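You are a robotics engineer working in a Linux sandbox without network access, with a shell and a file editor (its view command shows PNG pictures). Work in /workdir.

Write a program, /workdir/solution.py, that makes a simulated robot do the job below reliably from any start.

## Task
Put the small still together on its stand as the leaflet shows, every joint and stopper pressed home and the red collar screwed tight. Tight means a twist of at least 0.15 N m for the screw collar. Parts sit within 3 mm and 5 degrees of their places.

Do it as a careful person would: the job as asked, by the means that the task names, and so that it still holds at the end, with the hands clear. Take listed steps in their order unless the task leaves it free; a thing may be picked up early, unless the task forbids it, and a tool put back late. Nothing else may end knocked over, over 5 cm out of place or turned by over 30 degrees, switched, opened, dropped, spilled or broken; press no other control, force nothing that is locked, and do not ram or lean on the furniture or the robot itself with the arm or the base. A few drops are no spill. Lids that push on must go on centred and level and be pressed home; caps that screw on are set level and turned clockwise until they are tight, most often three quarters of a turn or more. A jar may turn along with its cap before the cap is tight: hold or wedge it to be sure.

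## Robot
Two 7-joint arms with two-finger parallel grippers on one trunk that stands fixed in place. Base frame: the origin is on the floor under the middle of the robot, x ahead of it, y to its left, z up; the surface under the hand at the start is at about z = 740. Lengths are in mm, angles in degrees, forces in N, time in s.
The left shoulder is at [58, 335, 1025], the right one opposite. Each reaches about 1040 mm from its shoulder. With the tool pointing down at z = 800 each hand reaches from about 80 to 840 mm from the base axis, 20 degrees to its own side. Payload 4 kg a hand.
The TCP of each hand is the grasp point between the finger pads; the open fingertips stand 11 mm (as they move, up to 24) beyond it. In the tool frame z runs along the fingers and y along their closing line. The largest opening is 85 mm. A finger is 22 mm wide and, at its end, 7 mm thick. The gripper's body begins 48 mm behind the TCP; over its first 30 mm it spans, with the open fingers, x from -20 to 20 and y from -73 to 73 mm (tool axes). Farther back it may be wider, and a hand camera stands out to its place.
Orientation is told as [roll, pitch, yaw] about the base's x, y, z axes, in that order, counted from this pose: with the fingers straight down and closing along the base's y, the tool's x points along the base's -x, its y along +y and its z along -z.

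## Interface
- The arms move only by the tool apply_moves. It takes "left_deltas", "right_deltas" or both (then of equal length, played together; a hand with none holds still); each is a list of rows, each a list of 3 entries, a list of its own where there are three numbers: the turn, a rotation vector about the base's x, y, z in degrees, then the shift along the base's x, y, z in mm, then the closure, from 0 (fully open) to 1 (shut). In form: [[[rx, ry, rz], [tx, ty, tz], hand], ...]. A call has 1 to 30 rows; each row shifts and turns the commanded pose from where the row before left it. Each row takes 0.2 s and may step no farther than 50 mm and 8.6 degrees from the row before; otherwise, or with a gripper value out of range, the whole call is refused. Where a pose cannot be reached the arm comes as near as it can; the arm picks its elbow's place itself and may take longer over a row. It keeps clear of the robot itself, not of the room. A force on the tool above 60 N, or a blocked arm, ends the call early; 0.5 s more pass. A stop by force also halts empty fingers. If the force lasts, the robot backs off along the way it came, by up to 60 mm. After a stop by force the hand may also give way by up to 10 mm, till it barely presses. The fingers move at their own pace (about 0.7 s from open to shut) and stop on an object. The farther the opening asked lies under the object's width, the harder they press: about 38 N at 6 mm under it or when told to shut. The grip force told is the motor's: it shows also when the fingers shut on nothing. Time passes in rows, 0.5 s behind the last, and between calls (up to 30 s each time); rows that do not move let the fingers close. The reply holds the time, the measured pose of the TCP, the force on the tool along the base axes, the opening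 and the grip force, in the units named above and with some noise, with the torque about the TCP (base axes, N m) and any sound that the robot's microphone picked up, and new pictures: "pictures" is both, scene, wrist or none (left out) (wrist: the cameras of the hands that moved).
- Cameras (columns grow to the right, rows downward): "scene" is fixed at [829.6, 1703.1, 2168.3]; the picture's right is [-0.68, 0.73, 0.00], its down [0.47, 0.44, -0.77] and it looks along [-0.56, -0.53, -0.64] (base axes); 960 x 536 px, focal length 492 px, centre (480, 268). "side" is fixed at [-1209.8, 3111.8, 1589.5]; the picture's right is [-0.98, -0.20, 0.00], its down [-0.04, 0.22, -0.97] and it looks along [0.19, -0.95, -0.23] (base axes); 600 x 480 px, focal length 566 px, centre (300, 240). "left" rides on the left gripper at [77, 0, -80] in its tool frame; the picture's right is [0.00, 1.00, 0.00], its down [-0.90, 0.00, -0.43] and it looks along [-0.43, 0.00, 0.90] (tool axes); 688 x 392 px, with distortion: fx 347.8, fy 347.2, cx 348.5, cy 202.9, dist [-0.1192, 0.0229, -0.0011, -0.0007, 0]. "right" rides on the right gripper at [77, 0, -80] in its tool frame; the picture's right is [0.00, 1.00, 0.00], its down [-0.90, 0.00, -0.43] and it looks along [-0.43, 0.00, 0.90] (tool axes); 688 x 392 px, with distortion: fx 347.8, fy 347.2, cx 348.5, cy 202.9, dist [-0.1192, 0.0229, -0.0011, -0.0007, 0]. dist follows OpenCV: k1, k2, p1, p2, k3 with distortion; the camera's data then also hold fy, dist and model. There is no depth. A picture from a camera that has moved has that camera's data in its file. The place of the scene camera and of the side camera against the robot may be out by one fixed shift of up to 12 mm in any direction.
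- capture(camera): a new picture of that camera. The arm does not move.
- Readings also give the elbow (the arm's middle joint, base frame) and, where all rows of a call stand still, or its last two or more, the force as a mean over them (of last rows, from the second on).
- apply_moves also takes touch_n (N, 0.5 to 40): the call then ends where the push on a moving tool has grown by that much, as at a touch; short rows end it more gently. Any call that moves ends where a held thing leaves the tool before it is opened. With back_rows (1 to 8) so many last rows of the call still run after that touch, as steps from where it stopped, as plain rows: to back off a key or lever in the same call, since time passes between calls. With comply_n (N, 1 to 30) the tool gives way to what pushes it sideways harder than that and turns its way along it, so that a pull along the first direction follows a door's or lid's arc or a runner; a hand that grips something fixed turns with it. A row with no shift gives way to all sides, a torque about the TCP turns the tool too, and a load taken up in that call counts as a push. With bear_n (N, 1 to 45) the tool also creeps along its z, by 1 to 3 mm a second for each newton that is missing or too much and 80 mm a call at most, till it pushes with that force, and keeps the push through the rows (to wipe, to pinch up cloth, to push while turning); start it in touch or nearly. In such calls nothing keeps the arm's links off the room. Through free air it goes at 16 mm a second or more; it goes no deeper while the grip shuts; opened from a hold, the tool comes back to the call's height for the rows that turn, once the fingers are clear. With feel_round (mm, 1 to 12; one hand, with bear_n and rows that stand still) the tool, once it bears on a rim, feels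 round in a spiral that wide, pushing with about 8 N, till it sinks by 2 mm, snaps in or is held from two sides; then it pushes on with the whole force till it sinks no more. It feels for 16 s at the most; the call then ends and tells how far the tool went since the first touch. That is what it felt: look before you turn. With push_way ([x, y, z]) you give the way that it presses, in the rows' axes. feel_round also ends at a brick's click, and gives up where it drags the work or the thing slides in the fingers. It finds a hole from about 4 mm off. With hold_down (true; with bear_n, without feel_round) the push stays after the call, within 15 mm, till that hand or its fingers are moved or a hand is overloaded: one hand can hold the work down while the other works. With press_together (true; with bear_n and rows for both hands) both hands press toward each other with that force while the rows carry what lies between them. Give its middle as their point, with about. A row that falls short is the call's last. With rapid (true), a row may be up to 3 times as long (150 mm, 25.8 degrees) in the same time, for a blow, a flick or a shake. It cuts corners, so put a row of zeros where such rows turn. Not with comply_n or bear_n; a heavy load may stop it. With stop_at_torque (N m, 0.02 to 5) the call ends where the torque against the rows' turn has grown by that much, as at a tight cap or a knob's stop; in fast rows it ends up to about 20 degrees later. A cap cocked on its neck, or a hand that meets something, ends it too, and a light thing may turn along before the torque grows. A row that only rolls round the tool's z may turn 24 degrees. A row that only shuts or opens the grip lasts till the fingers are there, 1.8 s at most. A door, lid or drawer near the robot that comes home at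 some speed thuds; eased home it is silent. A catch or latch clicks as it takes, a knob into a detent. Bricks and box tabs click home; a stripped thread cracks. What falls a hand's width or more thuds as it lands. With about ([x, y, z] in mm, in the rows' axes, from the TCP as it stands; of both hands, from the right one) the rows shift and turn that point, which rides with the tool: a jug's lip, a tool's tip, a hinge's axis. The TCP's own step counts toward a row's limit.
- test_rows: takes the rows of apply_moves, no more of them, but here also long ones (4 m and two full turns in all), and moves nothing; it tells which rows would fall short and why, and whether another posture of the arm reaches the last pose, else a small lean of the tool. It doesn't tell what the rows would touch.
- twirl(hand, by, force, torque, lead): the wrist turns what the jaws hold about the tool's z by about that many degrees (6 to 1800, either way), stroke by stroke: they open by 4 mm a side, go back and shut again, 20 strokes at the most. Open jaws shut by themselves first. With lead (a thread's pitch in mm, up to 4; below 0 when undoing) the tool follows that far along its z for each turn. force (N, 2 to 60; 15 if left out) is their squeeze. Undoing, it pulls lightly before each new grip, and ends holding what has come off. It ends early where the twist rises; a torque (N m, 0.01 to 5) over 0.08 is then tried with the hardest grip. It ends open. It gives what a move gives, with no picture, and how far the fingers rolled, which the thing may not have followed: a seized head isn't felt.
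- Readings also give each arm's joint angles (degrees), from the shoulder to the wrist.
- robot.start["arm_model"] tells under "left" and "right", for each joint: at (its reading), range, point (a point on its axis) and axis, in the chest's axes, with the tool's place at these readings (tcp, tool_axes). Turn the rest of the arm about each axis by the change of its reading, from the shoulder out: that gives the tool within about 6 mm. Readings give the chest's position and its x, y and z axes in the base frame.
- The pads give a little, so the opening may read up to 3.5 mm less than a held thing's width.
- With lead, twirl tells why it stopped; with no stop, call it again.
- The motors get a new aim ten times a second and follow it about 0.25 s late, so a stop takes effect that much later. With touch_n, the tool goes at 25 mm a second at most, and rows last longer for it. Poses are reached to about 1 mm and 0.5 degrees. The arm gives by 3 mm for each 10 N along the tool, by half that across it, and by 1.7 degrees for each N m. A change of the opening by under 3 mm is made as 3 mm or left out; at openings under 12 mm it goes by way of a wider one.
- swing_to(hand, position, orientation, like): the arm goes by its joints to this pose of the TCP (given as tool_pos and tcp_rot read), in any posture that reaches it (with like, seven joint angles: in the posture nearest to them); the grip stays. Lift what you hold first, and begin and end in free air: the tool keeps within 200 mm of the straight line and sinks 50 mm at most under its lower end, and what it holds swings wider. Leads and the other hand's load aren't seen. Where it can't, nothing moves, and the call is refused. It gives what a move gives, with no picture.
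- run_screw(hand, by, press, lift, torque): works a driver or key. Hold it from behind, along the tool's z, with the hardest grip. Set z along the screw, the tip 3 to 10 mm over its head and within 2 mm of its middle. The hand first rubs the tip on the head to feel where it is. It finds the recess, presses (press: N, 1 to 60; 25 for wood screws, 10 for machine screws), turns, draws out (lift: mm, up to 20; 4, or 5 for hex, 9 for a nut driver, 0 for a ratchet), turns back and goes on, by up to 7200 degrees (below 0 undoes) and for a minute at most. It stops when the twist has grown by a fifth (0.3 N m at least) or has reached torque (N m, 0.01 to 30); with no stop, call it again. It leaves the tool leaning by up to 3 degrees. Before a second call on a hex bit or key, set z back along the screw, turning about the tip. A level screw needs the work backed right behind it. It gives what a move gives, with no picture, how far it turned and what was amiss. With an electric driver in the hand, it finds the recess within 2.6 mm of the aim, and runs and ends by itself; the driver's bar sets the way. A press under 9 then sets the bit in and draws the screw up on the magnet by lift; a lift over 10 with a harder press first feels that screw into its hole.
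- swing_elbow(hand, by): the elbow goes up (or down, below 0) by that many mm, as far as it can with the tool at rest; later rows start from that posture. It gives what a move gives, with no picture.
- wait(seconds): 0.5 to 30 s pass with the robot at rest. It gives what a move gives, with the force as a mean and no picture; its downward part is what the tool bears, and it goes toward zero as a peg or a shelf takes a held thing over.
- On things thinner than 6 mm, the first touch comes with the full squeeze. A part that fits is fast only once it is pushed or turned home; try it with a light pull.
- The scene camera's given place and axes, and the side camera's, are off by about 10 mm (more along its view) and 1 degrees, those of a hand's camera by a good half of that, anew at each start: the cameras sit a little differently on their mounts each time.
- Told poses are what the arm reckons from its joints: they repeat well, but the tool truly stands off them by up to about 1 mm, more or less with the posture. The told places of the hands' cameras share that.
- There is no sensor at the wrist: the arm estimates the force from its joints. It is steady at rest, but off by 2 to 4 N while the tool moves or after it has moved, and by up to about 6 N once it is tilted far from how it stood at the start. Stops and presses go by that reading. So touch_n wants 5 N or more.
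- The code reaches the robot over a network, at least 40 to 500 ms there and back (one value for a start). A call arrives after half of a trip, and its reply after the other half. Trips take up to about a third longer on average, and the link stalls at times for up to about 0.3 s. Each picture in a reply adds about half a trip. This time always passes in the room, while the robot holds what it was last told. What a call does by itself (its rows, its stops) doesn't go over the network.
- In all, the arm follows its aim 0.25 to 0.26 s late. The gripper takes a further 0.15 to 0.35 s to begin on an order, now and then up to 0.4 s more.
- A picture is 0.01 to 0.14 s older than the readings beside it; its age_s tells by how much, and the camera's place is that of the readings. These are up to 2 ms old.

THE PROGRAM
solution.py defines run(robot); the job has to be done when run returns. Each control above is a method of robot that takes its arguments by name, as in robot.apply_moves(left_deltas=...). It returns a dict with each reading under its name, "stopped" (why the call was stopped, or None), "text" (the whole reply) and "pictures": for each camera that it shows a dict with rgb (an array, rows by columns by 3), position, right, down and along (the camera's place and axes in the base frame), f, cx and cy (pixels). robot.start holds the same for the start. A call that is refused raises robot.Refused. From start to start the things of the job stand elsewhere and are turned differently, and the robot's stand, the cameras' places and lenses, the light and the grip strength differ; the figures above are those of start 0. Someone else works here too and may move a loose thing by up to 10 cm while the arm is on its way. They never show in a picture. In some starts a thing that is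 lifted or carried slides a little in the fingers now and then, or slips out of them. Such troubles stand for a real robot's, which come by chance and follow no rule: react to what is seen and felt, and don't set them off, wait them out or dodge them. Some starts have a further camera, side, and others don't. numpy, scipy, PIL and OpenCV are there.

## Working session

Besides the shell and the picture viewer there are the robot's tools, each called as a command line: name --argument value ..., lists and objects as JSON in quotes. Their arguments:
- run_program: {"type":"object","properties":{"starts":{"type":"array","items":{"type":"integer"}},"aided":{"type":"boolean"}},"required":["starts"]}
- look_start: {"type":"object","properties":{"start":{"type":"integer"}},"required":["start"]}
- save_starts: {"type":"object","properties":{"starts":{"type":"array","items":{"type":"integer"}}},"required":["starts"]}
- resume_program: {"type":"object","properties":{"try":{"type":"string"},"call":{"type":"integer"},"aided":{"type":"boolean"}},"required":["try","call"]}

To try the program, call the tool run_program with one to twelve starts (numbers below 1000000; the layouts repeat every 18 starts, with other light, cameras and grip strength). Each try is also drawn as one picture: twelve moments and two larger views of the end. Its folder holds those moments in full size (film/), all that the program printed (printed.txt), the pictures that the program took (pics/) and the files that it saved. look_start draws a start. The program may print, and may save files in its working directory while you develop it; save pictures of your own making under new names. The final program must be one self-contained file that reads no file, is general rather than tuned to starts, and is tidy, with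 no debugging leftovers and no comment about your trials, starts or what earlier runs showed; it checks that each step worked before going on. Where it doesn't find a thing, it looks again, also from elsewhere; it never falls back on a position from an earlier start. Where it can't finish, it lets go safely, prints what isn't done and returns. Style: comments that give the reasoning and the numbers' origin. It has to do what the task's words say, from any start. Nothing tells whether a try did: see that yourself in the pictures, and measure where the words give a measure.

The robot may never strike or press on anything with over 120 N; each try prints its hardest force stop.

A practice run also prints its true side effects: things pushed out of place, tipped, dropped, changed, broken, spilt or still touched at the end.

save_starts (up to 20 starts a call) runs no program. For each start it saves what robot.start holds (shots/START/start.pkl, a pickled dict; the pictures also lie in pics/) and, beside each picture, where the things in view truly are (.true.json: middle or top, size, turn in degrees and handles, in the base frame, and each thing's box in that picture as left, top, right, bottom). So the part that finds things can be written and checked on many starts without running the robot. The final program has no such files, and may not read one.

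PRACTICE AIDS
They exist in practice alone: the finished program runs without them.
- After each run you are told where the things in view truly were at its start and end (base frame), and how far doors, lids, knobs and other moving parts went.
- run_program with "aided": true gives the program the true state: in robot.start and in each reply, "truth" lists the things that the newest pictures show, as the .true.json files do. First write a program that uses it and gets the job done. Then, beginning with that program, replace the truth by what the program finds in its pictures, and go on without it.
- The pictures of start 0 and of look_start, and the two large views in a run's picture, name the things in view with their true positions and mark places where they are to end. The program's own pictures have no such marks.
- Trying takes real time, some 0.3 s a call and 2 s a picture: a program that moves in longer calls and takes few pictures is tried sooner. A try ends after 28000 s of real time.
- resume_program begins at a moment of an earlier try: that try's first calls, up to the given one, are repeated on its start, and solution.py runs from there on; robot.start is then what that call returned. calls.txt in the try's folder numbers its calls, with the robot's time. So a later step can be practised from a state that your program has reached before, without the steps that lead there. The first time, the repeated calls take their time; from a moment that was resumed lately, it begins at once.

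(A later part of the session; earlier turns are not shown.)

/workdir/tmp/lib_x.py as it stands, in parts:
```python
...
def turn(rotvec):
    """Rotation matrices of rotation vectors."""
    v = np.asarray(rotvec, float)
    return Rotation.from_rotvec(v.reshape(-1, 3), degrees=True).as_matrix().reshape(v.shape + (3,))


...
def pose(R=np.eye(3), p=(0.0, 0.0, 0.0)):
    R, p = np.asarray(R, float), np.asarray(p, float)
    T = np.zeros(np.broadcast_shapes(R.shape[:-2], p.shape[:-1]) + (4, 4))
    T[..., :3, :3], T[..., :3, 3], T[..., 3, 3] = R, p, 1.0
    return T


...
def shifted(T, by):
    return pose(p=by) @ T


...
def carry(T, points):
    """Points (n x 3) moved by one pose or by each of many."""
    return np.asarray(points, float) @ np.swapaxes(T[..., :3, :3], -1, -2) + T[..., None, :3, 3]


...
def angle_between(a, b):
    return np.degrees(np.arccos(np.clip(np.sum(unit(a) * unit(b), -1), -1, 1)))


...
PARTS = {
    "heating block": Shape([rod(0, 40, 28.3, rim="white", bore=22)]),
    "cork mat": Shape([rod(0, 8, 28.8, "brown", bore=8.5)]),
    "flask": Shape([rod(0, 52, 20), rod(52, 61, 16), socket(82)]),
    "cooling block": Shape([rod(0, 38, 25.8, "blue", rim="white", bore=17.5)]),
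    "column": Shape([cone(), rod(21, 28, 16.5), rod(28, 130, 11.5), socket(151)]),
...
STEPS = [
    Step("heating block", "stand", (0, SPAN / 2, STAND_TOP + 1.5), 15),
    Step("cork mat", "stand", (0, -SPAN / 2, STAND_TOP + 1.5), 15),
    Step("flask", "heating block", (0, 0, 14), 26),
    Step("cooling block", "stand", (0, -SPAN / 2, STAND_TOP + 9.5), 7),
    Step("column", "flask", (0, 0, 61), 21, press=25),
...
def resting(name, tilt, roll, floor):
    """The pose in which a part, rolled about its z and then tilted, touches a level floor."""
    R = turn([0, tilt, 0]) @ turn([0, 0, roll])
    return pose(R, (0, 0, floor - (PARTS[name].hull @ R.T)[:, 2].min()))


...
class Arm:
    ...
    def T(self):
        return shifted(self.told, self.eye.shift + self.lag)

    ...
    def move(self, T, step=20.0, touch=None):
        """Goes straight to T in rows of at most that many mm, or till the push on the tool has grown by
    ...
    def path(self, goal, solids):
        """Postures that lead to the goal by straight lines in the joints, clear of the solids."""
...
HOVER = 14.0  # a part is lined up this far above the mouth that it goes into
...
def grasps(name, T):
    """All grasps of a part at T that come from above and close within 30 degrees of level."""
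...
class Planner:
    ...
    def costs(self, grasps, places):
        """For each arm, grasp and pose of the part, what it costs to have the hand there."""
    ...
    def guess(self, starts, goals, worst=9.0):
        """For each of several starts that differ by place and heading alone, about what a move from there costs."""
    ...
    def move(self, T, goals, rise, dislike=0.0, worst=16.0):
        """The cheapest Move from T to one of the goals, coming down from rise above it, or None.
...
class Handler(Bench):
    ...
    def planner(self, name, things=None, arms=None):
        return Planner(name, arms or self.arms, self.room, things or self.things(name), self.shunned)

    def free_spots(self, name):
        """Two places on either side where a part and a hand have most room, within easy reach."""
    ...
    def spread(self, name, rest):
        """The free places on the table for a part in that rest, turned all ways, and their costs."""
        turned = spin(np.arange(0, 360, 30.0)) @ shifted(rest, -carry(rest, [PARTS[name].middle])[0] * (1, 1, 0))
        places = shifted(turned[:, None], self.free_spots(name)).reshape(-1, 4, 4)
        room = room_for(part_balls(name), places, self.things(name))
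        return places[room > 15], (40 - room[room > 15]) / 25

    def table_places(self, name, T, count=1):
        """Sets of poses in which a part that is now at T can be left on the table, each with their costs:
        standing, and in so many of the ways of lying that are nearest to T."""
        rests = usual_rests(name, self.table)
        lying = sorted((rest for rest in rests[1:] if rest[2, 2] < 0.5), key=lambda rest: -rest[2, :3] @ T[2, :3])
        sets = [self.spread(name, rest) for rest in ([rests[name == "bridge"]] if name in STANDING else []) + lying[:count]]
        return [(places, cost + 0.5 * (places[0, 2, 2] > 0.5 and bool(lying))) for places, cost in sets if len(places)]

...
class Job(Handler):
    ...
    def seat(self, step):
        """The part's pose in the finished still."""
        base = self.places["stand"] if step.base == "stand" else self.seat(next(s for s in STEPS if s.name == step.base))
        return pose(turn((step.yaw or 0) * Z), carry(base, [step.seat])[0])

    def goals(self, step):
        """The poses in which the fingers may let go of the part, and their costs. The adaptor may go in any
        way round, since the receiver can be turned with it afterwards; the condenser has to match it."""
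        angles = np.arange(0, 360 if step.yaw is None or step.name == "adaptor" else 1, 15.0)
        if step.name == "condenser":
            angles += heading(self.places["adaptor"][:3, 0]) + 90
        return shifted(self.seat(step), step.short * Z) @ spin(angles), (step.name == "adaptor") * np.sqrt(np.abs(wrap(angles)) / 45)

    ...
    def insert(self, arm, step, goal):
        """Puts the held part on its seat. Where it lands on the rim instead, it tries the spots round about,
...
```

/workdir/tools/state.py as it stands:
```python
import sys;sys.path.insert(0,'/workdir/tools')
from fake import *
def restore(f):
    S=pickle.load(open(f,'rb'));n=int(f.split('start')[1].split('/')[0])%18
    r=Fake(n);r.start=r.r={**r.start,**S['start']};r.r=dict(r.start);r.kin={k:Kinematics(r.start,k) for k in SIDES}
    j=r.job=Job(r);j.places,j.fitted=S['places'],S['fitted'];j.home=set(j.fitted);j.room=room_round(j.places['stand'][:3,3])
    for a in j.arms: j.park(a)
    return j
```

```bash
cd /workdir; cat src/b_kin.py src/c_shapes.py
```

```text
# ---------------------------------------------------------------- arm kinematics

TOOL_DOWN = np.diag([-1.0, 1.0, -1.0])  # the tool's axes where roll, pitch and yaw read zero


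def told_pose(reply, side):
    R = Rotation.from_euler("xyz", reply[side + "_tcp_rot"], degrees=True).as_matrix()
    return pose(R @ TOOL_DOWN, reply[side + "_tool_pos"])


def told_angles(T):
    """Roll, pitch and yaw of a tool pose, in a way that also holds at a pitch of 90 degrees."""
    R = T[:3, :3] @ TOOL_DOWN
    yaw = heading(R[:, 0])
    R = turn(-yaw * Z) @ R
    return [float(angle) for angle in (*np.degrees(np.arctan2([-R[1, 2], -R[2, 0]], [R[1, 1], R[0, 0]])), yaw)]


def axis_turn(axis, angle):
    K = np.cross(np.eye(3), axis)
    a = np.radians(angle)[..., None, None]
    return np.eye(3) + np.sin(a) * K + (1 - np.cos(a)) * (K @ K)


class Kinematics:
    """One arm as robot.start tells it, turned back to where all joints read zero (straight up)."""

    def __init__(self, start, side):
        model = start["arm_model"][side]
        self.low, self.high = np.array(model["range"], float).T
        T = pose(np.array(start["chest axes"]).T, start["chest position"])
        self.points, self.axes = np.zeros((7, 3)), np.zeros((7, 3))
        for j, (point, axis, at) in enumerate(zip(model["point"], unit(model["axis"]), model["at"])):
            self.points[j], self.axes[j] = carry(T, [point])[0], T[:3, :3] @ axis
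            R = turn(-at * axis)
            T = T @ pose(R, point - R @ point)
        self.tool = T @ pose(frame(model["tool_axes"][2], model["tool_axes"][0]), model["tcp"])
        self.shoulder = np.append(self.points[0, :2], self.points[1, 2])
        self.upper, self.fore, self.wrist = np.diff([*self.points[[1, 3, 5], 2], self.tool[2, 3]])
        self.signs = np.sign(self.axes.sum(1))

    def forward(self, q):
        """Tool poses, and a point on and the direction of every joint's axis."""
        R, t, points, axes = np.eye(3), np.zeros(q.shape[:-1] + (3,)), [], []
        for j in range(7):
            points.append(t + R @ self.points[j])
            R = R @ axis_turn(self.axes[j], q[..., j])
            t = points[-1] - R @ self.points[j]
            axes.append(R @ self.axes[j])
        return pose(R, t) @ self.tool, np.stack(points, -2), np.stack(axes, -2)

    def follow(self, q, T, rounds=4):
        """Joint angles near q that reach T (damped Newton steps), and whether they do."""
        for i in range(rounds + 1):
            now, points, axes = self.forward(q)
            # Turns count at a lever of 300 mm, about the hand's length.
            miss = np.concatenate([T[..., :3, 3] - now[..., :3, 3],
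                                   300 * np.radians(turn_of(T[..., :3, :3] @ np.swapaxes(now[..., :3, :3], -1, -2)))], -1)
            if i == rounds:
                return q, (np.linalg.norm(miss, axis=-1) < 1.0) & (self.slack(q) > 0)
            J = np.concatenate([np.cross(axes, now[..., None, :3, 3] - points), 300 * axes], -1)
            step = J @ np.linalg.solve(np.swapaxes(J, -1, -2) @ J + 16 * np.eye(6), miss[..., None])
            q = q + np.degrees(step[..., 0])

    def slack(self, q):
        """How far the nearest joint is from its end; a nearly straight elbow counts as an end."""
        return np.minimum(np.minimum(q - self.low, self.high - q).min(-1), q[..., 3] - 10)

    def postures(self, T, swivel, flip):
        """Closed-form joint angles with the elbow turned by swivel from its highest place and the wrist
        bent to the side flip (+1 or -1). Offsets of up to 12 mm in the arm are left to follow()."""
        to_wrist = T[..., :3, 3] - self.wrist * T[..., :3, 2] - self.shoulder
        d = np.linalg.norm(to_wrist, axis=-1, keepdims=True)
        u = to_wrist / d
        along = (self.upper ** 2 - self.fore ** 2 + d ** 2) / (2 * d)
        out = np.sqrt(np.maximum(self.upper ** 2 - along ** 2, 1.0))
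        up = unit(Z - u * u[..., 2:])
        s = np.radians(swivel)[..., None]
        elbow = along * u + out * (np.cos(s) * up + np.sin(s) * np.cross(u, up))
        R3 = frame(elbow, to_wrist - elbow)
        bend = angle_between(elbow, to_wrist - elbow)
        R7 = np.swapaxes(R3 @ axis_turn(Y, bend), -1, -2) @ T[..., :3, :3] @ self.tool[:3, :3].T

        def zyz(R, side):
            return [np.degrees(np.arctan2(side * R[..., 1, 2], side * R[..., 0, 2])),
                    side * np.degrees(np.arccos(np.clip(R[..., 2, 2], -1, 1))),
                    np.degrees(np.arctan2(side * R[..., 2, 1], -side * R[..., 2, 0]))]
        q = np.stack(np.broadcast_arrays(*zyz(R3, 1), bend, *zyz(R7, flip)), -1) * self.signs
        return q, (d[..., 0] < self.upper + self.fore) & (self.slack(q) > 0)



# ---------------------------------------------------------------- solids and shapes

class Solids:
    """Boxes and cylinders (round about their z), each with a pose and three half sizes."""

    def __init__(self, T=np.zeros((0, 4, 4)), half=np.zeros((0, 3)), round_=np.zeros(0, bool)):
        self.T, self.half, self.round = T, half, round_

    @staticmethod
    def box(low, high):
        low, high = np.array(low, float), np.array(high, float)
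        return Solids(pose(p=(low + high) / 2)[None], np.abs(high - low)[None] / 2, np.array([False]))

    @staticmethod
    def cylinder(a, b, r):
        a, b = np.array(a, float), np.array(b, float)
        T = pose(frame(b - a, [0.8, 0.6, 0.01]), (a + b) / 2)
        return Solids(T[None], np.array([[r, r, np.linalg.norm(b - a) / 2]]), np.array([True]))

    @staticmethod
    def union(many):
        many = [Solids(), *many]
        return Solids(*(np.concatenate([getattr(s, key) for s in many]) for key in ("T", "half", "round")))

    def at(self, T):
        return Solids(T @ self.T, self.half, self.round)

    def each(self, keep):
        return Solids(self.T[keep], self.half[keep], self.round[keep])

    def distance(self, points, far=1e4):
        """Signed distance from each point to the nearest solid, counted up to far."""
        flat = np.reshape(points, (-1, 3))
        best = np.full(len(flat), float(far))
        if len(flat):
            spread = np.einsum("mij,mj->mi", np.abs(self.T[:, :3, :3]), self.half) + far
            near = (self.T[:, :3, 3] + spread > flat.min(0)) & (self.T[:, :3, 3] - spread < flat.max(0))
            for m in np.flatnonzero(near.all(1)):
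                x, y, z = np.abs(self.T[m, :3, :3].T @ (flat - self.T[m, :3, 3]).T)
                hx, hy, hz = self.half[m]
                over = [np.sqrt(x * x + y * y) - hx, z - hz] if self.round[m] else [x - hx, y - hy, z - hz]
                outside = np.sqrt(sum(np.maximum(o, 0) ** 2 for o in over))
                best = np.minimum(best, outside + np.minimum(np.maximum.reduce(over), 0))
        return best.reshape(np.shape(points)[:-1])

    def cross(self, a, b, grow=0.0):
        """Whether the straight line from each a to its b runs through a solid."""
        hit = np.zeros(np.broadcast_shapes(np.shape(a), np.shape(b))[:-1], bool)
        for T, half, round_ in zip(self.T, self.half + grow, self.round):
            p, d = (a - T[:3, 3]) @ T[:3, :3], (b - a) @ T[:3, :3] + 1e-9
            first, last = -p / d - half / np.abs(d), -p / d + half / np.abs(d)
            first, last = np.maximum(first.max(-1), 0), np.minimum(last.min(-1), 1)
            inside = first < last
            if round_:
                nearest = np.clip(-np.sum((p * d)[..., :2], -1) / np.sum((d * d)[..., :2], -1), first, last)
                inside &= np.linalg.norm((p + nearest[..., None] * d)[..., :2], axis=-1) < half[0]
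            hit |= inside
        return hit


# A colour is the red, green and blue of the thing against those of the grey table, in logarithms and
# without their mean; white and black have no hue.
HUES = {"blue": (-0.68, -0.06, 0.73), "yellow": (0.52, 0.28, -0.81), "brown": (0.67, 0.06, -0.73),
        "red": (0.81, -0.35, -0.46), "green": (-0.69, 0.72, -0.03), "purple": (0.23, -0.79, 0.56),
        "copper": (0.71, 0.0, -0.71)}
COLOURS = [*HUES, "white", "black"]
# The mix of the three channels in which the edge of such a colour falls off most clearly.
MIXES = {**HUES, "copper": (0.3, -0.2, -0.9), "brown": (1.3, 0.1, -1.4), "white": (0.58,) * 3, "black": (-0.58,) * 3}


# An edge shows where it is part of the outline, or wherever its face is seen, or in both cases.
OUTLINE, FACE, BOTH = range(3)


@dataclass
class Rod:
    """A round piece of a part from a to b, in the part's frame; without a colour it is clear glass.
    rim is the colour in which its top face stands out, bore the radius of the hole in that face."""
    a: np.ndarray
    b: np.ndarray
    ra: float
    rb: float
    colour: str = None
    rim: str = None
    bore: float = 0.0


def rod(z0, z1, r, colour=None, x=0.0, foot=None, **top):
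    """An upright rod; foot is its lower radius where it tapers."""
    return Rod(np.array([x, 0.0, z0]), np.array([x, 0.0, z1]), foot or r, r, colour, **top)


def tube(a, b, r, colour=None):
    return Rod(np.array(a, float), np.array(b, float), r, r, colour)


class Shape:
    """What is known of a rigid thing: its solids, the edges that a camera can see on it, and probes
    (points that show a known colour, or lack it, from every side). Edges come in groups, one to a piece."""

    def __init__(self, rods=(), boxes=(), probes=()):
        self.rods, self.corners, self.flanks, self.probes, self.groups = rods, [], [], list(probes), 0
        each = [Solids.cylinder(r.a, r.b, max(r.ra, r.rb)) for r in rods]
        self.solids = Solids.union([*each, *boxes])
        self.opaque = Solids.union([*(Solids.cylinder(r.a, r.b, min(r.ra, r.rb)) for r in rods if r.colour), *boxes])
        self.hull, beside = np.zeros((0, 3)), []
        for r, solid in zip(rods, each):
            axis, length = solid.T[0, :3, 2], 2 * solid.half[0, 2]
            around = level(np.arange(0, 360, 15)) @ solid.T[0, :3, :3].T
            self.hull = np.concatenate([self.hull, r.a + r.ra * around, r.b + r.rb * around])
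            if r.colour:
                self.circle(r.a, -axis, r.ra, r.colour, OUTLINE)
                self.circle(r.b, axis, r.rb, r.colour, BOTH if r.colour == "white" and r.bore else OUTLINE)
                count = max(2, min(10, round(length / 3)))
                for t, side in itertools.product((np.arange(count) + 0.75) / (count + 0.5), (1, -1)):
                    self.flanks.append([*(r.a + t * (r.b - r.a)), *axis, r.ra + t * (r.rb - r.ra),
                                        (r.rb - r.ra) / length, side, COLOURS.index(r.colour), self.groups])
                self.probes += [(r.a + t * (r.b - r.a) + (min(r.ra, r.rb) - 2) * v, r.colour)
                                for t in (0.96 if r.bore else 0.8, 0.3) for v in around[::6]]
                beside += [(p, r.colour) for p in (*(r.b + (r.rb + 8) * around[::6]), r.a - 9 * axis, r.b + 9 * axis)]
            elif r.rim:
                self.circle(r.b, axis, r.rb, r.rim, FACE)
                self.probes += [(r.b + (r.rb + r.bore) / 2 * v, r.rim) for v in around[::3]]
                beside += [(p, r.rim) for p in r.b + (r.rb + 8) * around[::6]]
            if r.bore:
                self.circle(r.b, axis, -r.bore, r.rim or r.colour, FACE)
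            self.groups += bool(r.colour or r.rim)
        self.probes += [(p, "not " + colour) for p, colour in beside if self.opaque.distance(p) > 5]
        self.marks = np.array([end for r in rods for end in (r.a, r.b)] or [(0, 100, 0), (0, -100, 0)])
        self.core = np.array([r.a + t * (r.b - r.a) for r in rods for t in (0.2, 0.5, 0.8)] or [NONE])
        self.middle = (self.hull.min(0) + self.hull.max(0)) / 2 if len(rods) else np.zeros(3)

    def corner(self, point, face, side, colour, kind):
        """A point on the edge between two faces with these normals."""
        self.corners.append([*point, *face, *side, kind, COLOURS.index(colour), self.groups])

    def circle(self, centre, face, radius, colour, kind):
        """A radius below zero makes it the edge of a hole."""
        count = 4 * max(2, min(8, round(abs(radius) / 2.2)))
        for v in level((np.arange(count) + 0.5) * 360 / count) @ frame(face, [0.8, 0.6, 0.01]).T:
            self.corner(centre + abs(radius) * v, face, np.sign(radius) * v, colour, kind)

    def line(self, a, b, face, side, colour, count):
        for point in np.linspace(a, b, count):
            self.corner(point, face, side, colour, FACE)
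        self.groups += 1

    def band(self, low, high, radius, colour):
        """A ring painted round the z axis."""
        for v, (z, side) in itertools.product(level(np.arange(0, 360, 12.0)), ((low, -Z), (high, Z))):
            self.corner(radius * v + z * Z, v, side, colour, FACE)
        self.groups += 1

    def slab(self, half_x, half_y, z, edge, colour):
        """The four edges of a level top face."""
        for sx, sy in ((1, 0), (-1, 0), (0, 1), (0, -1)):
            middle, run = np.array([sx * half_x, sy * half_y, z]), np.array([sy * (half_x - 6), sx * (half_y - 6), 0])
            self.line(middle - run, middle + run, Z, (sx, sy, 0), edge, round(np.linalg.norm(run) / 6))
        self.probes += [((sx * (half_x - 5), sy * (half_y - 5), z), colour)
                        for sx, sy in itertools.product((-1, 1), (-1, -0.5, 0, 0.5, 1))]

    def outline(self, eye):
        """For each eye (n x 3, in the shape's frame): the edge points, the way out of the shape across
        the line of sight at each, whether it shows, its colour and its group."""
        eye = eye[:, None]
        c = np.array(self.corners).reshape(-1, 12)
        point, face, side, kind = c[:, :3], c[:, 3:6], c[:, 6:9], c[:, 9]
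        sight = unit(eye - point)
        on_face, on_side = np.sum(sight * face, -1), np.sum(sight * side, -1)
        shows = (kind != OUTLINE) & (on_face > 0.35) | (kind != FACE) & (on_face * on_side < 0)
        way = unit(np.abs(on_face)[..., None] * side - (np.sign(on_face) * on_side)[..., None] * face)

        f = np.array(self.flanks).reshape(-1, 11)
        centre, axis, radius, slope, hand = f[:, :3], f[:, 3:6], f[:, 6:7], f[:, 7:8], f[:, 8:9]
        height = np.sum((eye - centre) * axis, -1, keepdims=True)
        toward = eye - centre - height * axis
        cos = (radius + slope * height) / (np.linalg.norm(toward, axis=-1, keepdims=True) + 1e-9)
        out = cos * unit(toward) + hand * np.sqrt(np.maximum(1 - cos ** 2, 0)) * np.cross(axis, unit(toward))

        points = np.concatenate([np.broadcast_to(point, way.shape), centre + radius * out], 1)
        ways = np.concatenate([way, unit(out - slope * axis)], 1)
        shows = np.concatenate([shows, np.abs(cos[..., 0]) < 0.9], 1)
        # An outline with more of the same thing right behind it has no contrast.
        behind = np.concatenate([np.where(kind == OUTLINE, 40.0, 0.0), np.full(len(f), 40.0)])[:, None]
        shows &= ~self.opaque.cross(points + 0.3 * ways - behind * unit(eye - points), eye, grow=-0.3)
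        return points, ways, shows, *np.concatenate([c[:, 10:], f[:, 9:]]).astype(int).T
```

```bash
cd /workdir; cat src/e_vision.py
```

```text
# ---------------------------------------------------------------- seeing

class View:
    """One picture of a hand's camera. eye is the object that knows how that camera truly sits."""

    def __init__(self, picture, eye, gap):
        self.rgb, self.eye, self.gap = np.ascontiguousarray(picture["rgb"]), eye, gap
        self.lens = [picture["f"], picture["fy"], picture["cx"], picture["cy"], *picture["dist"]]
        self.told = pose(frame(picture["along"], picture["right"]), picture["position"]) @ inverse(CAMERA)
        self.grey, self.other_arm = eye.grey, Solids()

    @property
    def tool(self):
        return shifted(self.told, self.eye.shift)

    @property
    def camera(self):
        return self.tool @ self.eye.mount

    def project(self, points):
        """Pixels of points, whether they lie in the picture, and the size of a pixel there."""
        fx, fy, cx, cy, k1, k2, p1, p2, _ = self.lens
        C = self.camera
        x, y, depth = np.moveaxis((points - C[:3, 3]) @ C[:3, :3], -1, 0)
        x, y = x / np.maximum(depth, 1), y / np.maximum(depth, 1)
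        r2 = x * x + y * y
        bulge = 1 + k1 * r2 + k2 * r2 * r2
        u = cx + fx * (x * bulge + 2 * p1 * x * y + p2 * (r2 + 2 * x * x))
        v = cy + fy * (y * bulge + 2 * p2 * x * y + p1 * (r2 + 2 * y * y))
        rows, columns = self.rgb.shape[:2]
        inside = (depth > 30) & (r2 < 2.2) & (u > 3) & (v > 3) & (u < columns - 4) & (v < rows - 4)
        return np.stack([u, v], -1), inside, depth / fx

    def sample(self, pixels):
        flat = np.clip(pixels, -9, 2000).reshape(-1, pixels.shape[-2], 2).astype(np.float32)
        parts = [cv2.remap(self.rgb, flat[i:i + 30000], None, cv2.INTER_LINEAR, borderMode=cv2.BORDER_REPLICATE)
                 for i in range(0, len(flat), 30000)]
        return np.concatenate(parts).reshape(pixels.shape[:-1] + (3,)).astype(np.float32)

    def cover(self, solids):
        """The mask of the pixels that these solids cover."""
        fx, fy, cx, cy, *dist = self.lens
        rows, columns = self.rgb.shape[:2]
        pixels = np.dstack(np.meshgrid(np.arange(1.5, columns, 4), np.arange(1.5, rows, 4)))
        rays = cv2.undistortPoints(pixels.reshape(-1, 1, 2), np.array([[fx, 0, cx], [0, fy, cy], [0, 0, 1]]), np.array(dist))
        ends = carry(self.camera, 2000 * np.pad(rays[:, 0], ((0, 0), (0, 1)), constant_values=1))
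        hit = solids.cross(self.camera[:3, 3], ends, grow=1.5).reshape(pixels.shape[:2])
        return cv2.resize(hit.astype(np.float32), (columns, rows)) > 0.2

    def classify(self, bench, covered):
        """Gives each pixel one bit for each colour that it may have, judged against the grey of the bench
        where these solids don't cover it."""
        self.blind = self.cover(hand_solids(self.gap).at(self.tool))
        on_bench = self.cover(bench) & ~self.blind
        light = np.log(cv2.GaussianBlur(self.rgb, (0, 0), 0.8).astype(np.float32) + 10)
        seen = light[::4, ::4][(on_bench & ~self.cover(covered))[::4, ::4]]
        if len(seen) > 500:
            # The table is the most common colour there and is darker than the things that cover it.
            self.eye.grey = np.median(seen[seen.sum(1) <= np.percentile(seen.sum(1), 70)], 0)
        self.grey = self.eye.grey
        light -= self.grey.astype(np.float32)
        bright = light.mean(-1)
        hue = light - bright[..., None]
        strength = np.linalg.norm(hue, axis=-1)
        # Sheen and shadows change the table's brightness slowly, so that is followed from place to place.
        small, plain, around = bright[::4, ::4], ((strength < 0.15) & on_bench)[::4, ::4], 0.0
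        for _ in range(6):
            weight = (plain & (np.abs(small - around) < 0.15)).astype(np.float32)
            around = cv2.GaussianBlur(weight * small, (0, 0), 5) / (cv2.GaussianBlur(weight, (0, 0), 5) + 0.02)
        bright -= cv2.resize(around, bright.shape[::-1])
        # Where one channel is over-exposed, a colour comes out paler and less true.
        pale = (self.rgb.max(-1) > 240) & (self.rgb.min(-1) < 225)
        least = np.maximum(np.where(pale, 0.92, 0.97) * strength, np.where(pale, 0.16, 0.23))
        tests = [hue @ unit(v).astype(np.float32) > np.maximum(least, 0.65 * (name == "copper")) for name, v in HUES.items()]
        tests += [(bright > 0.17) & (strength < 0.25), (bright < -0.25) & (strength < 0.3)]
        self.classes = sum(test.astype(np.uint16) << bit for bit, test in enumerate(tests))
        self.unknown = np.where(on_bench, 0, 0xFFFF).astype(np.uint16)


class Eye:
    """How a hand's camera truly sits on the tool, and how far that arm stands off its told places."""

    def __init__(self):
        self.mount, self.shift, self.grey = CAMERA.copy(), np.zeros(3), np.log([110.0, 115.0, 125.0])


MIX = np.array(list(MIXES.values()), np.float32)


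def find_edges(shape, T, view, reach, screens=None):
    """Looks for the edges of a shape at each of the poses T within reach pixels of where they should be.
    Gives for each edge point its place, its way out, how far out the edge was found, that finding's
    weight, and whether the point can be seen at all."""
    eye = view.camera[:3, 3]
    points, ways, shows, colours, groups = shape.outline(carry(inverse(T), [eye])[:, 0])
    points, ways = points @ np.swapaxes(T[:, :3, :3], 1, 2) + T[:, None, :3, 3], ways @ np.swapaxes(T[:, :3, :3], 1, 2)
    pixels, inside, size = view.project(points)
    shows &= inside
    if screens is not None:
        shows[shows] = ~screens.cross(points[shows], eye, grow=1.0)
    offset, weight = np.zeros((2,) + shows.shape)
    if shows.any():
        step = view.project(points[shows] + size[shows, None] * ways[shows])[0] - pixels[shows]
        line = view.sample(pixels[shows][:, None] + np.arange(-reach - 2, reach + 3)[:, None] * step[:, None])
        # Dividing by the line's own mean takes out the exposure and the colour cast.
        colours = np.broadcast_to(colours, shows.shape)[shows]
        glare = np.log(line[:, -2:].mean(1) + 10).mean(1) > view.grey.mean() + 0.5
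        line = np.einsum("nsc,nc->ns", line, MIX[colours] / (line.mean(1) + 15))
        fall = line[:, :-2] - line[:, 2:]
        # Before the white stand or leaflet, frosted glass may as well be the darker side of its edge.
        either = glare & (colours == COLOURS.index("white")) & bool(shape.rods)
        fall[either] = np.abs(fall[either])
        peak = (fall[:, 1:-1] >= fall[:, :-2]) & (fall[:, 1:-1] >= fall[:, 2:])
        nearness = np.exp(-0.5 * (np.arange(-reach, reach + 1) / (0.5 + 0.6 * reach)) ** 2)
        best = np.argmax(peak * np.minimum(fall[:, 1:-1], 0.6 + 0.1 * fall[:, 1:-1]) * nearness, 1)
        rows = np.arange(len(best))
        a, b, c = (fall[rows, best + k] for k in range(3))
        offset[shows] = (best - reach + np.clip((c - a) / np.maximum(2 * (2 * b - a - c), 1e-3), -0.5, 0.5)) * size[shows]
        weight[shows] = peak[rows, best] * np.clip((b - 0.08) / 0.2, 0, 1)
    return Edges(points, ways, offset, weight, shows, size, groups)


@dataclass
class Edges:
    points: np.ndarray
    ways: np.ndarray
    offset: np.ndarray
    weight: np.ndarray
    shows: np.ndarray
    size: np.ndarray
    groups: np.ndarray

    def agreement(self, within):
        """The weights, lowered where an edge lies more than so many pixels off."""
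        return self.weight / (1 + (self.offset / (within * self.size)) ** 2) ** 2

    def slopes(self, about):
        """How each offset changes with a turn (in radians) about that point and with a shift."""
        return np.concatenate([np.cross(self.points - about[..., None, :], self.ways), self.ways], -1)


def nudged(T, step, about):
    R = turn(np.degrees(step[..., :3]))
    return pose(R, step[..., 3:] + about - np.einsum("...ij,...j->...i", R, about)) @ T


def twist(T, T0, point):
    """The turn (in radians) from T0 to T and the shift of a point that rides with them."""
    R = T[..., :3, :3] @ np.swapaxes(T0[..., :3, :3], -1, -2)
    return np.concatenate([np.radians(turn_of(R)), (carry(T, [point]) - carry(T0, [point]))[..., 0, :]], -1)


def doubt(tilt, yaw, across, up):
    """The information matrix of a pose that is unsure by so many degrees and mm."""
    return np.diag(1 / np.array([*np.radians([tilt, tilt, yaw]), across, across, up]) ** 2)


def fit(shape, T, views, sure, screens=None, reaches=(6, 4, 3, 2, 2)):
    """Moves each of the poses T till the shape's edges lie on those of the pictures; sure is the
    information on the poses given. Returns the poses, and for each and each group of edges the count
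    of points that agree and of those that could be seen."""
    T0, T = T, T.copy()
    hands = [Solids.union([hand_solids(v.gap).at(v.tool), v.other_arm, screens or Solids()]) for v in views]
    for i, reach in enumerate((*reaches, 1)):
        middle = carry(T, [shape.middle])[:, 0]
        A = np.broadcast_to(sure, (len(T), 6, 6)).copy()
        b = -np.einsum("nij,nj->ni", A, twist(T, T0, shape.middle))
        agree, seen = np.zeros((2, len(T), shape.groups))
        for view, hand in zip(views, hands):
            near = view.project(carry(T, shape.solids.T[:, :3, 3]))[1].any(1)
            if near.any():
                e = find_edges(shape, T[near], view, reach, hand)
                J, w = e.slopes(middle[near]), e.agreement(0.5 + 0.5 * reach) / e.size ** 2
                A[near] += np.swapaxes(J * w[..., None], 1, 2) @ J
                b[near] += np.einsum("npi,np->ni", J, w * e.offset)
                member = np.eye(shape.groups)[e.groups]
                agree[near] += e.agreement(2.0) @ member
                seen[near] += e.shows @ member
        if i == len(reaches):
            return T, agree, seen
        # The small damping keeps ways that no edge tells about, such as a round part's roll, from drifting.
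        T = nudged(T, np.linalg.solve(A + doubt(10, 10, 5, 5), b[..., None])[..., 0], middle)


def best_fit(shape, T, views, sure, screens, tries=np.eye(4)[None]):
    """The best of the fits that start from T, moved by each of the tries, and its share of edges found."""
    found, agree, seen = fit(shape, T @ tries, views, sure, screens, (7, 5, 4, 3, 2, 2))
    score = agree.sum(1) / (seen.sum(1) + 6)
    # Of two fits that are about as good, the one nearer to T is taken.
    best = np.argmax(score - np.abs(carry(found, shape.marks) - carry(T, shape.marks)).max((1, 2)) / 200)
    return found[best], score[best]


class Volume:
    """How well the pictures agree, cell by cell above the table, that a colour is there."""
    CELL = 4.0

    def __init__(self, views, low, high):
        self.views, self.low, self.layers = views, np.array(low, float), {}
        self.grid = np.stack(np.meshgrid(*(np.arange(a, b, self.CELL) for a, b in zip(low, high)), indexing="ij"), -1)

    def layer(self, colour, height):
        """The score of each cell in the layer with that number, from 0 to 1."""
        if colour.startswith("not "):
            return 1 - self.layer(colour[4:], height)
        if height not in self.layers:
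            points = np.dstack([self.grid, np.full(self.grid.shape[:2], height * self.CELL)])
            self.layers[height] = bits = []
            for view in self.views:
                pixels, inside, _ = view.project(points)
                u, v = np.round(pixels[inside]).astype(int).T
                bits.append((inside, view.classes[v, u] & ~view.unknown[v, u], ~view.unknown[v, u]))
        if (colour, height) not in self.layers:
            yes, known = np.zeros((2,) + self.grid.shape[:2], np.float32)
            for inside, classes, told in self.layers[height]:
                yes[inside] += classes >> COLOURS.index(colour) & 1
                known[inside] += told >> COLOURS.index(colour) & 1
            self.layers[colour, height] = cv2.GaussianBlur((yes + 0.1) / (known + 0.3), (3, 3), 0.6)
        return self.layers[colour, height]

    def guesses(self, shape, rest, yaws, taken, count=8):
        """The most likely places of a shape that rests in this way and doesn't run through what is taken,
        each with the share of probes met."""
        if np.abs(carry(rest, shape.marks)[:, :2]).max() < 1:
            yaws = np.array([0, 45.0])  # an upright round part is the same all round
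        local, turned = np.array([p for p, _ in shape.probes], float), spin(yaws) @ rest
        heights = np.round(carry(rest, local)[:, 2] / self.CELL).astype(int)
        layers = [self.layer(colour, h) for (_, colour), h in zip(shape.probes, heights)]
        wanted = np.array([colour in COLOURS for _, colour in shape.probes])
        scores, poses = [], []
        # Three probes take turns to lead, since the place of one may be hidden.
        for lead in np.flatnonzero(wanted)[np.unique(np.linspace(0, wanted.sum() - 8, 3).astype(int) // 4 * 4)]:
            cells, first = np.argwhere(layers[lead] > 0.45), carry(turned, local[[lead]]) * (1, 1, 0)
            cells = cells[taken.distance(np.c_[self.low + cells * self.CELL, np.full(len(cells), heights[lead] * self.CELL)], 2) > 0]
            met = np.zeros((2, len(cells), len(yaws)), np.float32)
            for k, offset in enumerate(np.round((carry(turned, local) - first)[..., :2] / self.CELL).swapaxes(0, 1)):
                i, j = np.moveaxis(np.clip(cells[:, None] + offset.astype(int), 0, np.array(layers[k].shape) - 1), -1, 0)
                met[int(wanted[k])] += layers[k][i, j] / np.sum(wanted == wanted[k])
            cell, yaw = np.unravel_index(np.argsort(-met[0] * met[1], axis=None)[:1500], met[0].shape)
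            scores.append(met.prod(0)[cell, yaw])
            poses.append(shifted(turned[yaw], np.pad(self.low + cells[cell] * self.CELL, ((0, 0), (0, 1))) - first[yaw, 0]))
        T = np.concatenate(poses)
        marks, found = carry(T, shape.marks), []
        score = np.concatenate(scores) * (taken.distance(carry(T, shape.core), 1).min(1) > -4)
        while len(found) < count and score.max(initial=0) > 0.2:
            k = np.argmax(score)
            found.append((score[k], T[k]))
            score = score * (np.linalg.norm(marks - marks[k], axis=-1).max(-1) > 9)
        return found


def calibrate(views, things, reaches=(8, 6, 4, 3, 2, 2, 2)):
    """Fits both cameras' mounts, both arms' shifts and the poses of these things (pairs of shape and
    pose) to all views at once. The hand's own fingers tell where its camera sits, the things seen from
    several places how it is turned. Returns the poses."""
    eyes = list({id(v.eye): v.eye for v in views}.values())
    poses = [T for _, T in things]
    count = 9 * len(eyes) + 6 * len(things)
    for reach in reaches:
        A, b = np.zeros((count, count)), np.zeros(count)
        for view in views:
            k, R, place = 9 * eyes.index(view.eye), view.tool[:3, :3], view.camera[:3, 3]
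            hand = hand_solids(view.gap).at(view.tool)
            for i, (shape, T) in enumerate([(finger_shape(view.gap), view.tool), *zip((s for s, _ in things), poses)]):
                e = find_edges(shape, T[None], view, reach, hand if i else None)
                J = np.zeros((e.offset.shape[1], count))
                J[:, k:k + 6] = -(e.slopes(place[None])[0].reshape(-1, 2, 3) @ R).reshape(-1, 6)
                if i:
                    J[:, k + 6:k + 9] = -e.ways[0]
                    J[:, 9 * len(eyes) + 6 * i - 6:][:, :6] = e.slopes(T[None, :3, 3])[0]
                w = (e.agreement(0.5 + 0.5 * reach) / e.size ** 2)[0]
                A, b = A + (J.T * w) @ J, b + (J.T * w) @ e.offset[0]
        for n, eye in enumerate(eyes):
            # The task gives about 6 mm and 0.6 degrees for a mount and 1 mm for an arm.
            k = 9 * n
            A[k:k + 9, k:k + 9] += block_diag(doubt(0.6, 0.6, 6, 6), np.eye(3) * 2)
            b[k:k + 9] -= np.concatenate([doubt(0.6, 0.6, 6, 6) @ twist(eye.mount, CAMERA, (0, 0, 0)), 2 * eye.shift])
        for n, T in enumerate(poses):
            k = 9 * len(eyes) + 6 * n
            # The first thing stands on the table, whose height fixes how far the cameras sit behind the fingers.
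            sure = doubt(0.02, 5, 10, 10 if n else 0.05)
            A[k:k + 6, k:k + 6] += sure
            b[k:k + 6] -= sure @ np.append(np.cross(Z, T[:3, 2]), (T[2, 3] - TABLE) * Z)
        step = np.linalg.solve(A, b)
        for n, eye in enumerate(eyes):
            eye.mount = nudged(eye.mount, step[9 * n:9 * n + 6], eye.mount[:3, 3])
            eye.shift = eye.shift + step[9 * n + 6:9 * n + 9]
        poses = [nudged(T, s, T[:3, 3]) for T, s in zip(poses, step[9 * len(eyes):].reshape(-1, 6))]
    return poses


def rough_mount(views):
    """A first guess at a camera's place from its views of the fingers: the shift, out of all within 28 mm,
    that puts most of their edges on edges of the pictures. Gives the share of those edges."""
    eye = views[0].eye
    for span, step, reach in ((28, 4.0, 7), (4, 1.0, 3)):
        shifts = np.array(list(itertools.product(np.arange(-span, span + step, step), repeat=3)))
        edges = [find_edges(finger_shape(view.gap), view.tool @ pose(p=-shifts), view, reach) for view in views]
        share = np.concatenate([e.agreement(1.5 * reach) for e in edges], 1).mean(1)
        eye.mount = shifted(eye.mount, shifts[np.argmax(share)])
    return share.max()


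def resting(name, tilt, roll, floor):
    """The pose in which a part, rolled about its z and then tilted, touches a level floor."""
    R = turn([0, tilt, 0]) @ turn([0, 0, roll])
    return pose(R, (0, 0, floor - (PARTS[name].hull @ R.T)[:, 2].min()))


def usual_rests(name, table):
    """The ways in which a part stands or lies by itself, on the table or in its rack."""
    rests = [resting(name, *way, table) for way in [(0, 0), *RESTS.get(name, [] if name in SQUAT else [(90, 0)])]]
    return rests + ([pose(p=(0, 0, table + IN_RACK[name]))] if name in IN_RACK else [])


def odd_rests(name, table):
    """All other ways, in steps that the edge fit can bridge: leaning, or up on something."""
    rolls = np.arange(0, 360, 30.0) if name in BRANCHED else [0.0]
    return [resting(name, tilt, roll, table + up)
            for tilt in np.arange(0, 181, 15.0) for roll in (rolls if 0 < tilt < 180 else [0.0]) for up in (0, 8, 16, 24)]


def colour_match(shape, T, views):
    """For each pose, the share of its probes that show their colour in the views."""
    points = carry(T, [p for p, colour in shape.probes if colour in COLOURS])
    bits = np.array([COLOURS.index(colour) for _, colour in shape.probes if colour in COLOURS])
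    yes, known = np.zeros((2, len(T)))
    for view in views:
        pixels, inside, _ = view.project(points)
        u, v = np.moveaxis(np.round(pixels * inside[..., None]).astype(int), -1, 0)
        inside &= ~view.blind[v, u]
        yes += (inside * (view.classes[v, u] >> bits & 1)).sum(1)
        known += inside.sum(1)
    return yes / (known + 1)


def search(shape, volume, rests, sure, screens=None, taken=Solids(), yaws=np.arange(0, 360, 5.0), most=24):
    """Poses of a shape in the volume's views, the best first, each with a score from 0 to 1."""
    guesses = sorted((g for rest in rests for g in volume.guesses(shape, rest, yaws, taken)), key=lambda g: -g[0])
    if not guesses:
        return []
    T0 = np.array([T for _, T in guesses[:most]])
    T, agree, seen = fit(shape, T0, volume.views, sure, screens)
    # A fit that had to leave its rest by far has taken another thing for this one.
    strain = np.einsum("ni,ij,nj->n", *(lambda t: (t, sure, t))(twist(T, T0, shape.middle)))
    score = np.exp(np.log((agree + 1) / (seen + 6)).mean(1)) * np.sqrt(colour_match(shape, T, volume.views)) / (1 + strain / 60)
    return [(score[i], T[i]) for i in np.argsort(-score)]


def share_out(candidates):
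    """Picks from these triples of score, name and pose one for each part, so that no two run through each
    other and the sum of the scores is highest. The frosted joints of all glass parts look alike, so a
    part that explains more of them counts for more."""
    worth = np.array([score * (1 + 0.3 * PARTS[name].groups) for score, name, _ in candidates])
    clash = np.array([[name == other for _, other, _ in candidates] for _, name, _ in candidates])
    cores = [carry(T, PARTS[name].core) for _, name, T in candidates]
    for row, (_, name, T) in zip(clash, candidates):
        depth = PARTS[name].solids.at(T).distance(np.concatenate(cores), 1)
        row |= np.minimum.reduceat(depth, np.cumsum([0, *map(len, cores[:-1])])) < -2
    clash, order = clash | clash.T, list(np.argsort(-worth))

    def greedy(order):
        chosen, free = [], np.ones(len(worth), bool)
        for k in order:
            if free[k]:
                chosen, free = [*chosen, k], free & ~clash[k]
        return chosen
    best = greedy(order)
    # Each candidate in turn is given the first choice.
    for k in order:
        best = max(best, greedy([k, *best, *order]), key=lambda chosen: worth[chosen].sum())
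    return [candidates[k] for k in best]
```

```bash
cd /workdir; cat > tmp/t28.py <<'E'
import sys;sys.path.insert(0,'/workdir/tools')
from state import *
j=restore('runs/021_start91/s0861.pkl')
for name in ('plug','stopper'):
    st=[s for s in STEPS if s.name==name][0]
    for s in STEPS:
        if s.name==name: break
        j.places[s.name]=j.seat(s)
        if s.name not in j.fitted: j.fitted.append(s.name)
    spot=j.free_spots(name)[0]
    R=turn([180,0,0]);T=pose(R,spot);T=shifted(T,(j.table-carry(T,PARTS[name].hull)[:,2].min())*Z)
    j.places[name]=T;pl=j.planner(name);goals,dis=j.goals(st);rise=st.depth+HOVER
    G=grasps(name,T);c=pl.costs(G,T[None])[:,:,0].min(0);ok=np.isfinite(c)
    tl=angle_between((T@G.T)[:,:3,2],-Z)
    print(name,len(G.T),ok.sum(),{int(t):round((c+G.cost)[ok&(np.abs(tl-t)<3)].min(initial=99),1) for t in range(0,91,15)})
    for places,cost in j.table_places(name,T,2):
        m=pl.move(T,places,HOVER,cost,30);print(' to',places[0,2,2].round(2),m and m.cost)
        m2=pl.move(places[0],goals,rise,0,30);print('  on',m2 and m2.cost, pl.guess(places,goals).min())
        G=grasps(name,places[0]);c=pl.costs(G,places[:1])[:,:,0].min(0);ok=np.isfinite(c)
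        P=places[0]@G.T
        print('  tool z in part frame',sorted({(int(round(a)),round(min((c+G.cost)[ok&(np.abs(angle_between(G.T[:,:3,2],-Z)-a)<2)]),1)) for a in set(np.round(angle_between(G.T[ok][:,:3,2],-Z)))}))
E
timeout 550 python tmp/t28.py
```

```text
plug 40416 4412 {0: np.float64(1.9), 15: np.float64(1.6), 30: np.float64(2.0), 45: np.float64(2.2), 60: np.float64(2.6), 75: np.float64(99.0), 90: np.float64(99.0)}
 to 1.0 None
  on 2.766627890307337 2.5510055683393893
  tool z in part frame [(0, np.float64(1.3)), (15, np.float64(0.7)), (30, np.float64(1.0)), (45, np.float64(1.3)), (60, np.float64(1.8))]
 to 0.0 None
  on 4.608740857375445 4.0960153273160795
  tool z in part frame [(60, np.float64(1.5)), (75, np.float64(1.1)), (90, np.float64(1.4)), (105, np.float64(2.9)), (120, np.float64(2.7))]
stopper 42048 5924 {0: np.float64(1.6), 15: np.float64(1.3), 30: np.float64(1.7), 45: np.float64(1.9), 60: np.float64(2.2), 75: np.float64(99.0), 90: np.float64(99.0)}
 to 1.0 None
  on 2.4467937117899137 2.346793711789913
  tool z in part frame [(0, np.float64(1.0)), (15, np.float64(0.4)), (30, np.float64(0.6)), (45, np.float64(1.0)), (60, np.float64(1.4)), (75, np.float64(10.7))]
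 to 0.31 None
  on 3.8224723847704754 3.053846233478217
  tool z in part frame [(30, np.float64(1.4)), (45, np.float64(0.8)), (60, np.float64(0.6)), (75, np.float64(1.6)), (90, np.float64(2.0)), (105, np.float64(2.2)), (120, np.float64(2.5)), (135, np.float64(2.9))]
```

```bash
cd /workdir; cat > tmp/t28.py <<'E'
import sys;sys.path.insert(0,'/workdir/tools')
from state import *
j=restore('runs/021_start91/s0861.pkl')
for name in ('plug','bush','stopper'):
    st=[s for s in STEPS if s.name==name][0]
    for s in STEPS:
        if s.name==name: break
        j.places[s.name]=j.seat(s)
        if s.name not in j.fitted: j.fitted.append(s.name)
    spot=j.free_spots(name)[0]
    R=turn([180,0,0]);T=pose(R,spot);T=shifted(T,(j.table-carry(T,PARTS[name].hull)[:,2].min())*Z)
    if name=='plug': T0=j.places[name]
    for T in [T]+[T0]*(name=='plug'):
      j.places[name]=T;pl=j.planner(name)
      for tilt,up in ((90,0),(90,4),(105,0),(105,3),(110,0),(120,0)):
        places,cost=j.spread(name,resting(name,tilt,0,j.table+up))
        m=pl.move(T,places,HOVER,cost,16);print(name,tilt,up,m and (round(m.cost,1),round(m.grasp.cost,1),angle_between((T@m.grasp.T)[:3,2],-Z).round(),angle_between((m.goal@m.grasp.T)[:3,2],-Z).round()))
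E
timeout 550 python tmp/t28.py
```

```text
plug 90 0 None
plug 90 4 (np.float64(7.8), np.float64(1.8), np.float64(60.0), np.float64(30.0))
plug 105 0 (np.float64(7.3), np.float64(1.6), np.float64(60.0), np.float64(15.0))
plug 105 3 (np.float64(5.9), np.float64(1.8), np.float64(60.0), np.float64(20.0))
plug 110 0 (np.float64(5.9), np.float64(1.8), np.float64(60.0), np.float64(17.0))
plug 120 0 (np.float64(4.1), np.float64(1.3), np.float64(0.0), np.float64(60.0))
plug 90 0 None
plug 90 4 None
plug 105 0 None
plug 105 3 None
plug 110 0 None
plug 120 0 (np.float64(5.3), np.float64(1.7), np.float64(3.0), np.float64(60.0))
bush 90 0 None
bush 90 4 (np.float64(8.6), np.float64(2.6), np.float64(60.0), np.float64(30.0))
bush 105 0 (np.float64(7.3), np.float64(1.5), np.float64(60.0), np.float64(15.0))
bush 105 3 (np.float64(6.1), np.float64(1.8), np.float64(45.0), np.float64(30.0))
bush 110 0 (np.float64(6.0), np.float64(1.8), np.float64(45.0), np.float64(25.0))
bush 120 0 (np.float64(4.2), np.float64(1.4), np.float64(0.0), np.float64(60.0))
stopper 90 0 (np.float64(8.5), np.float64(2.5), np.float64(60.0), np.float64(30.0))
stopper 90 4 (np.float64(6.1), np.float64(1.4), np.float64(45.0), np.float64(45.0))
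stopper 105 0 (np.float64(5.3), np.float64(1.5), np.float64(30.0), np.float64(45.0))
stopper 105 3 (np.float64(5.2), np.float64(1.4), np.float64(30.0), np.float64(45.0))
stopper 110 0 (np.float64(5.2), np.float64(1.5), np.float64(30.0), np.float64(40.0))
stopper 120 0 (np.float64(3.6), np.float64(0.9), np.float64(0.0), np.float64(60.0))
```

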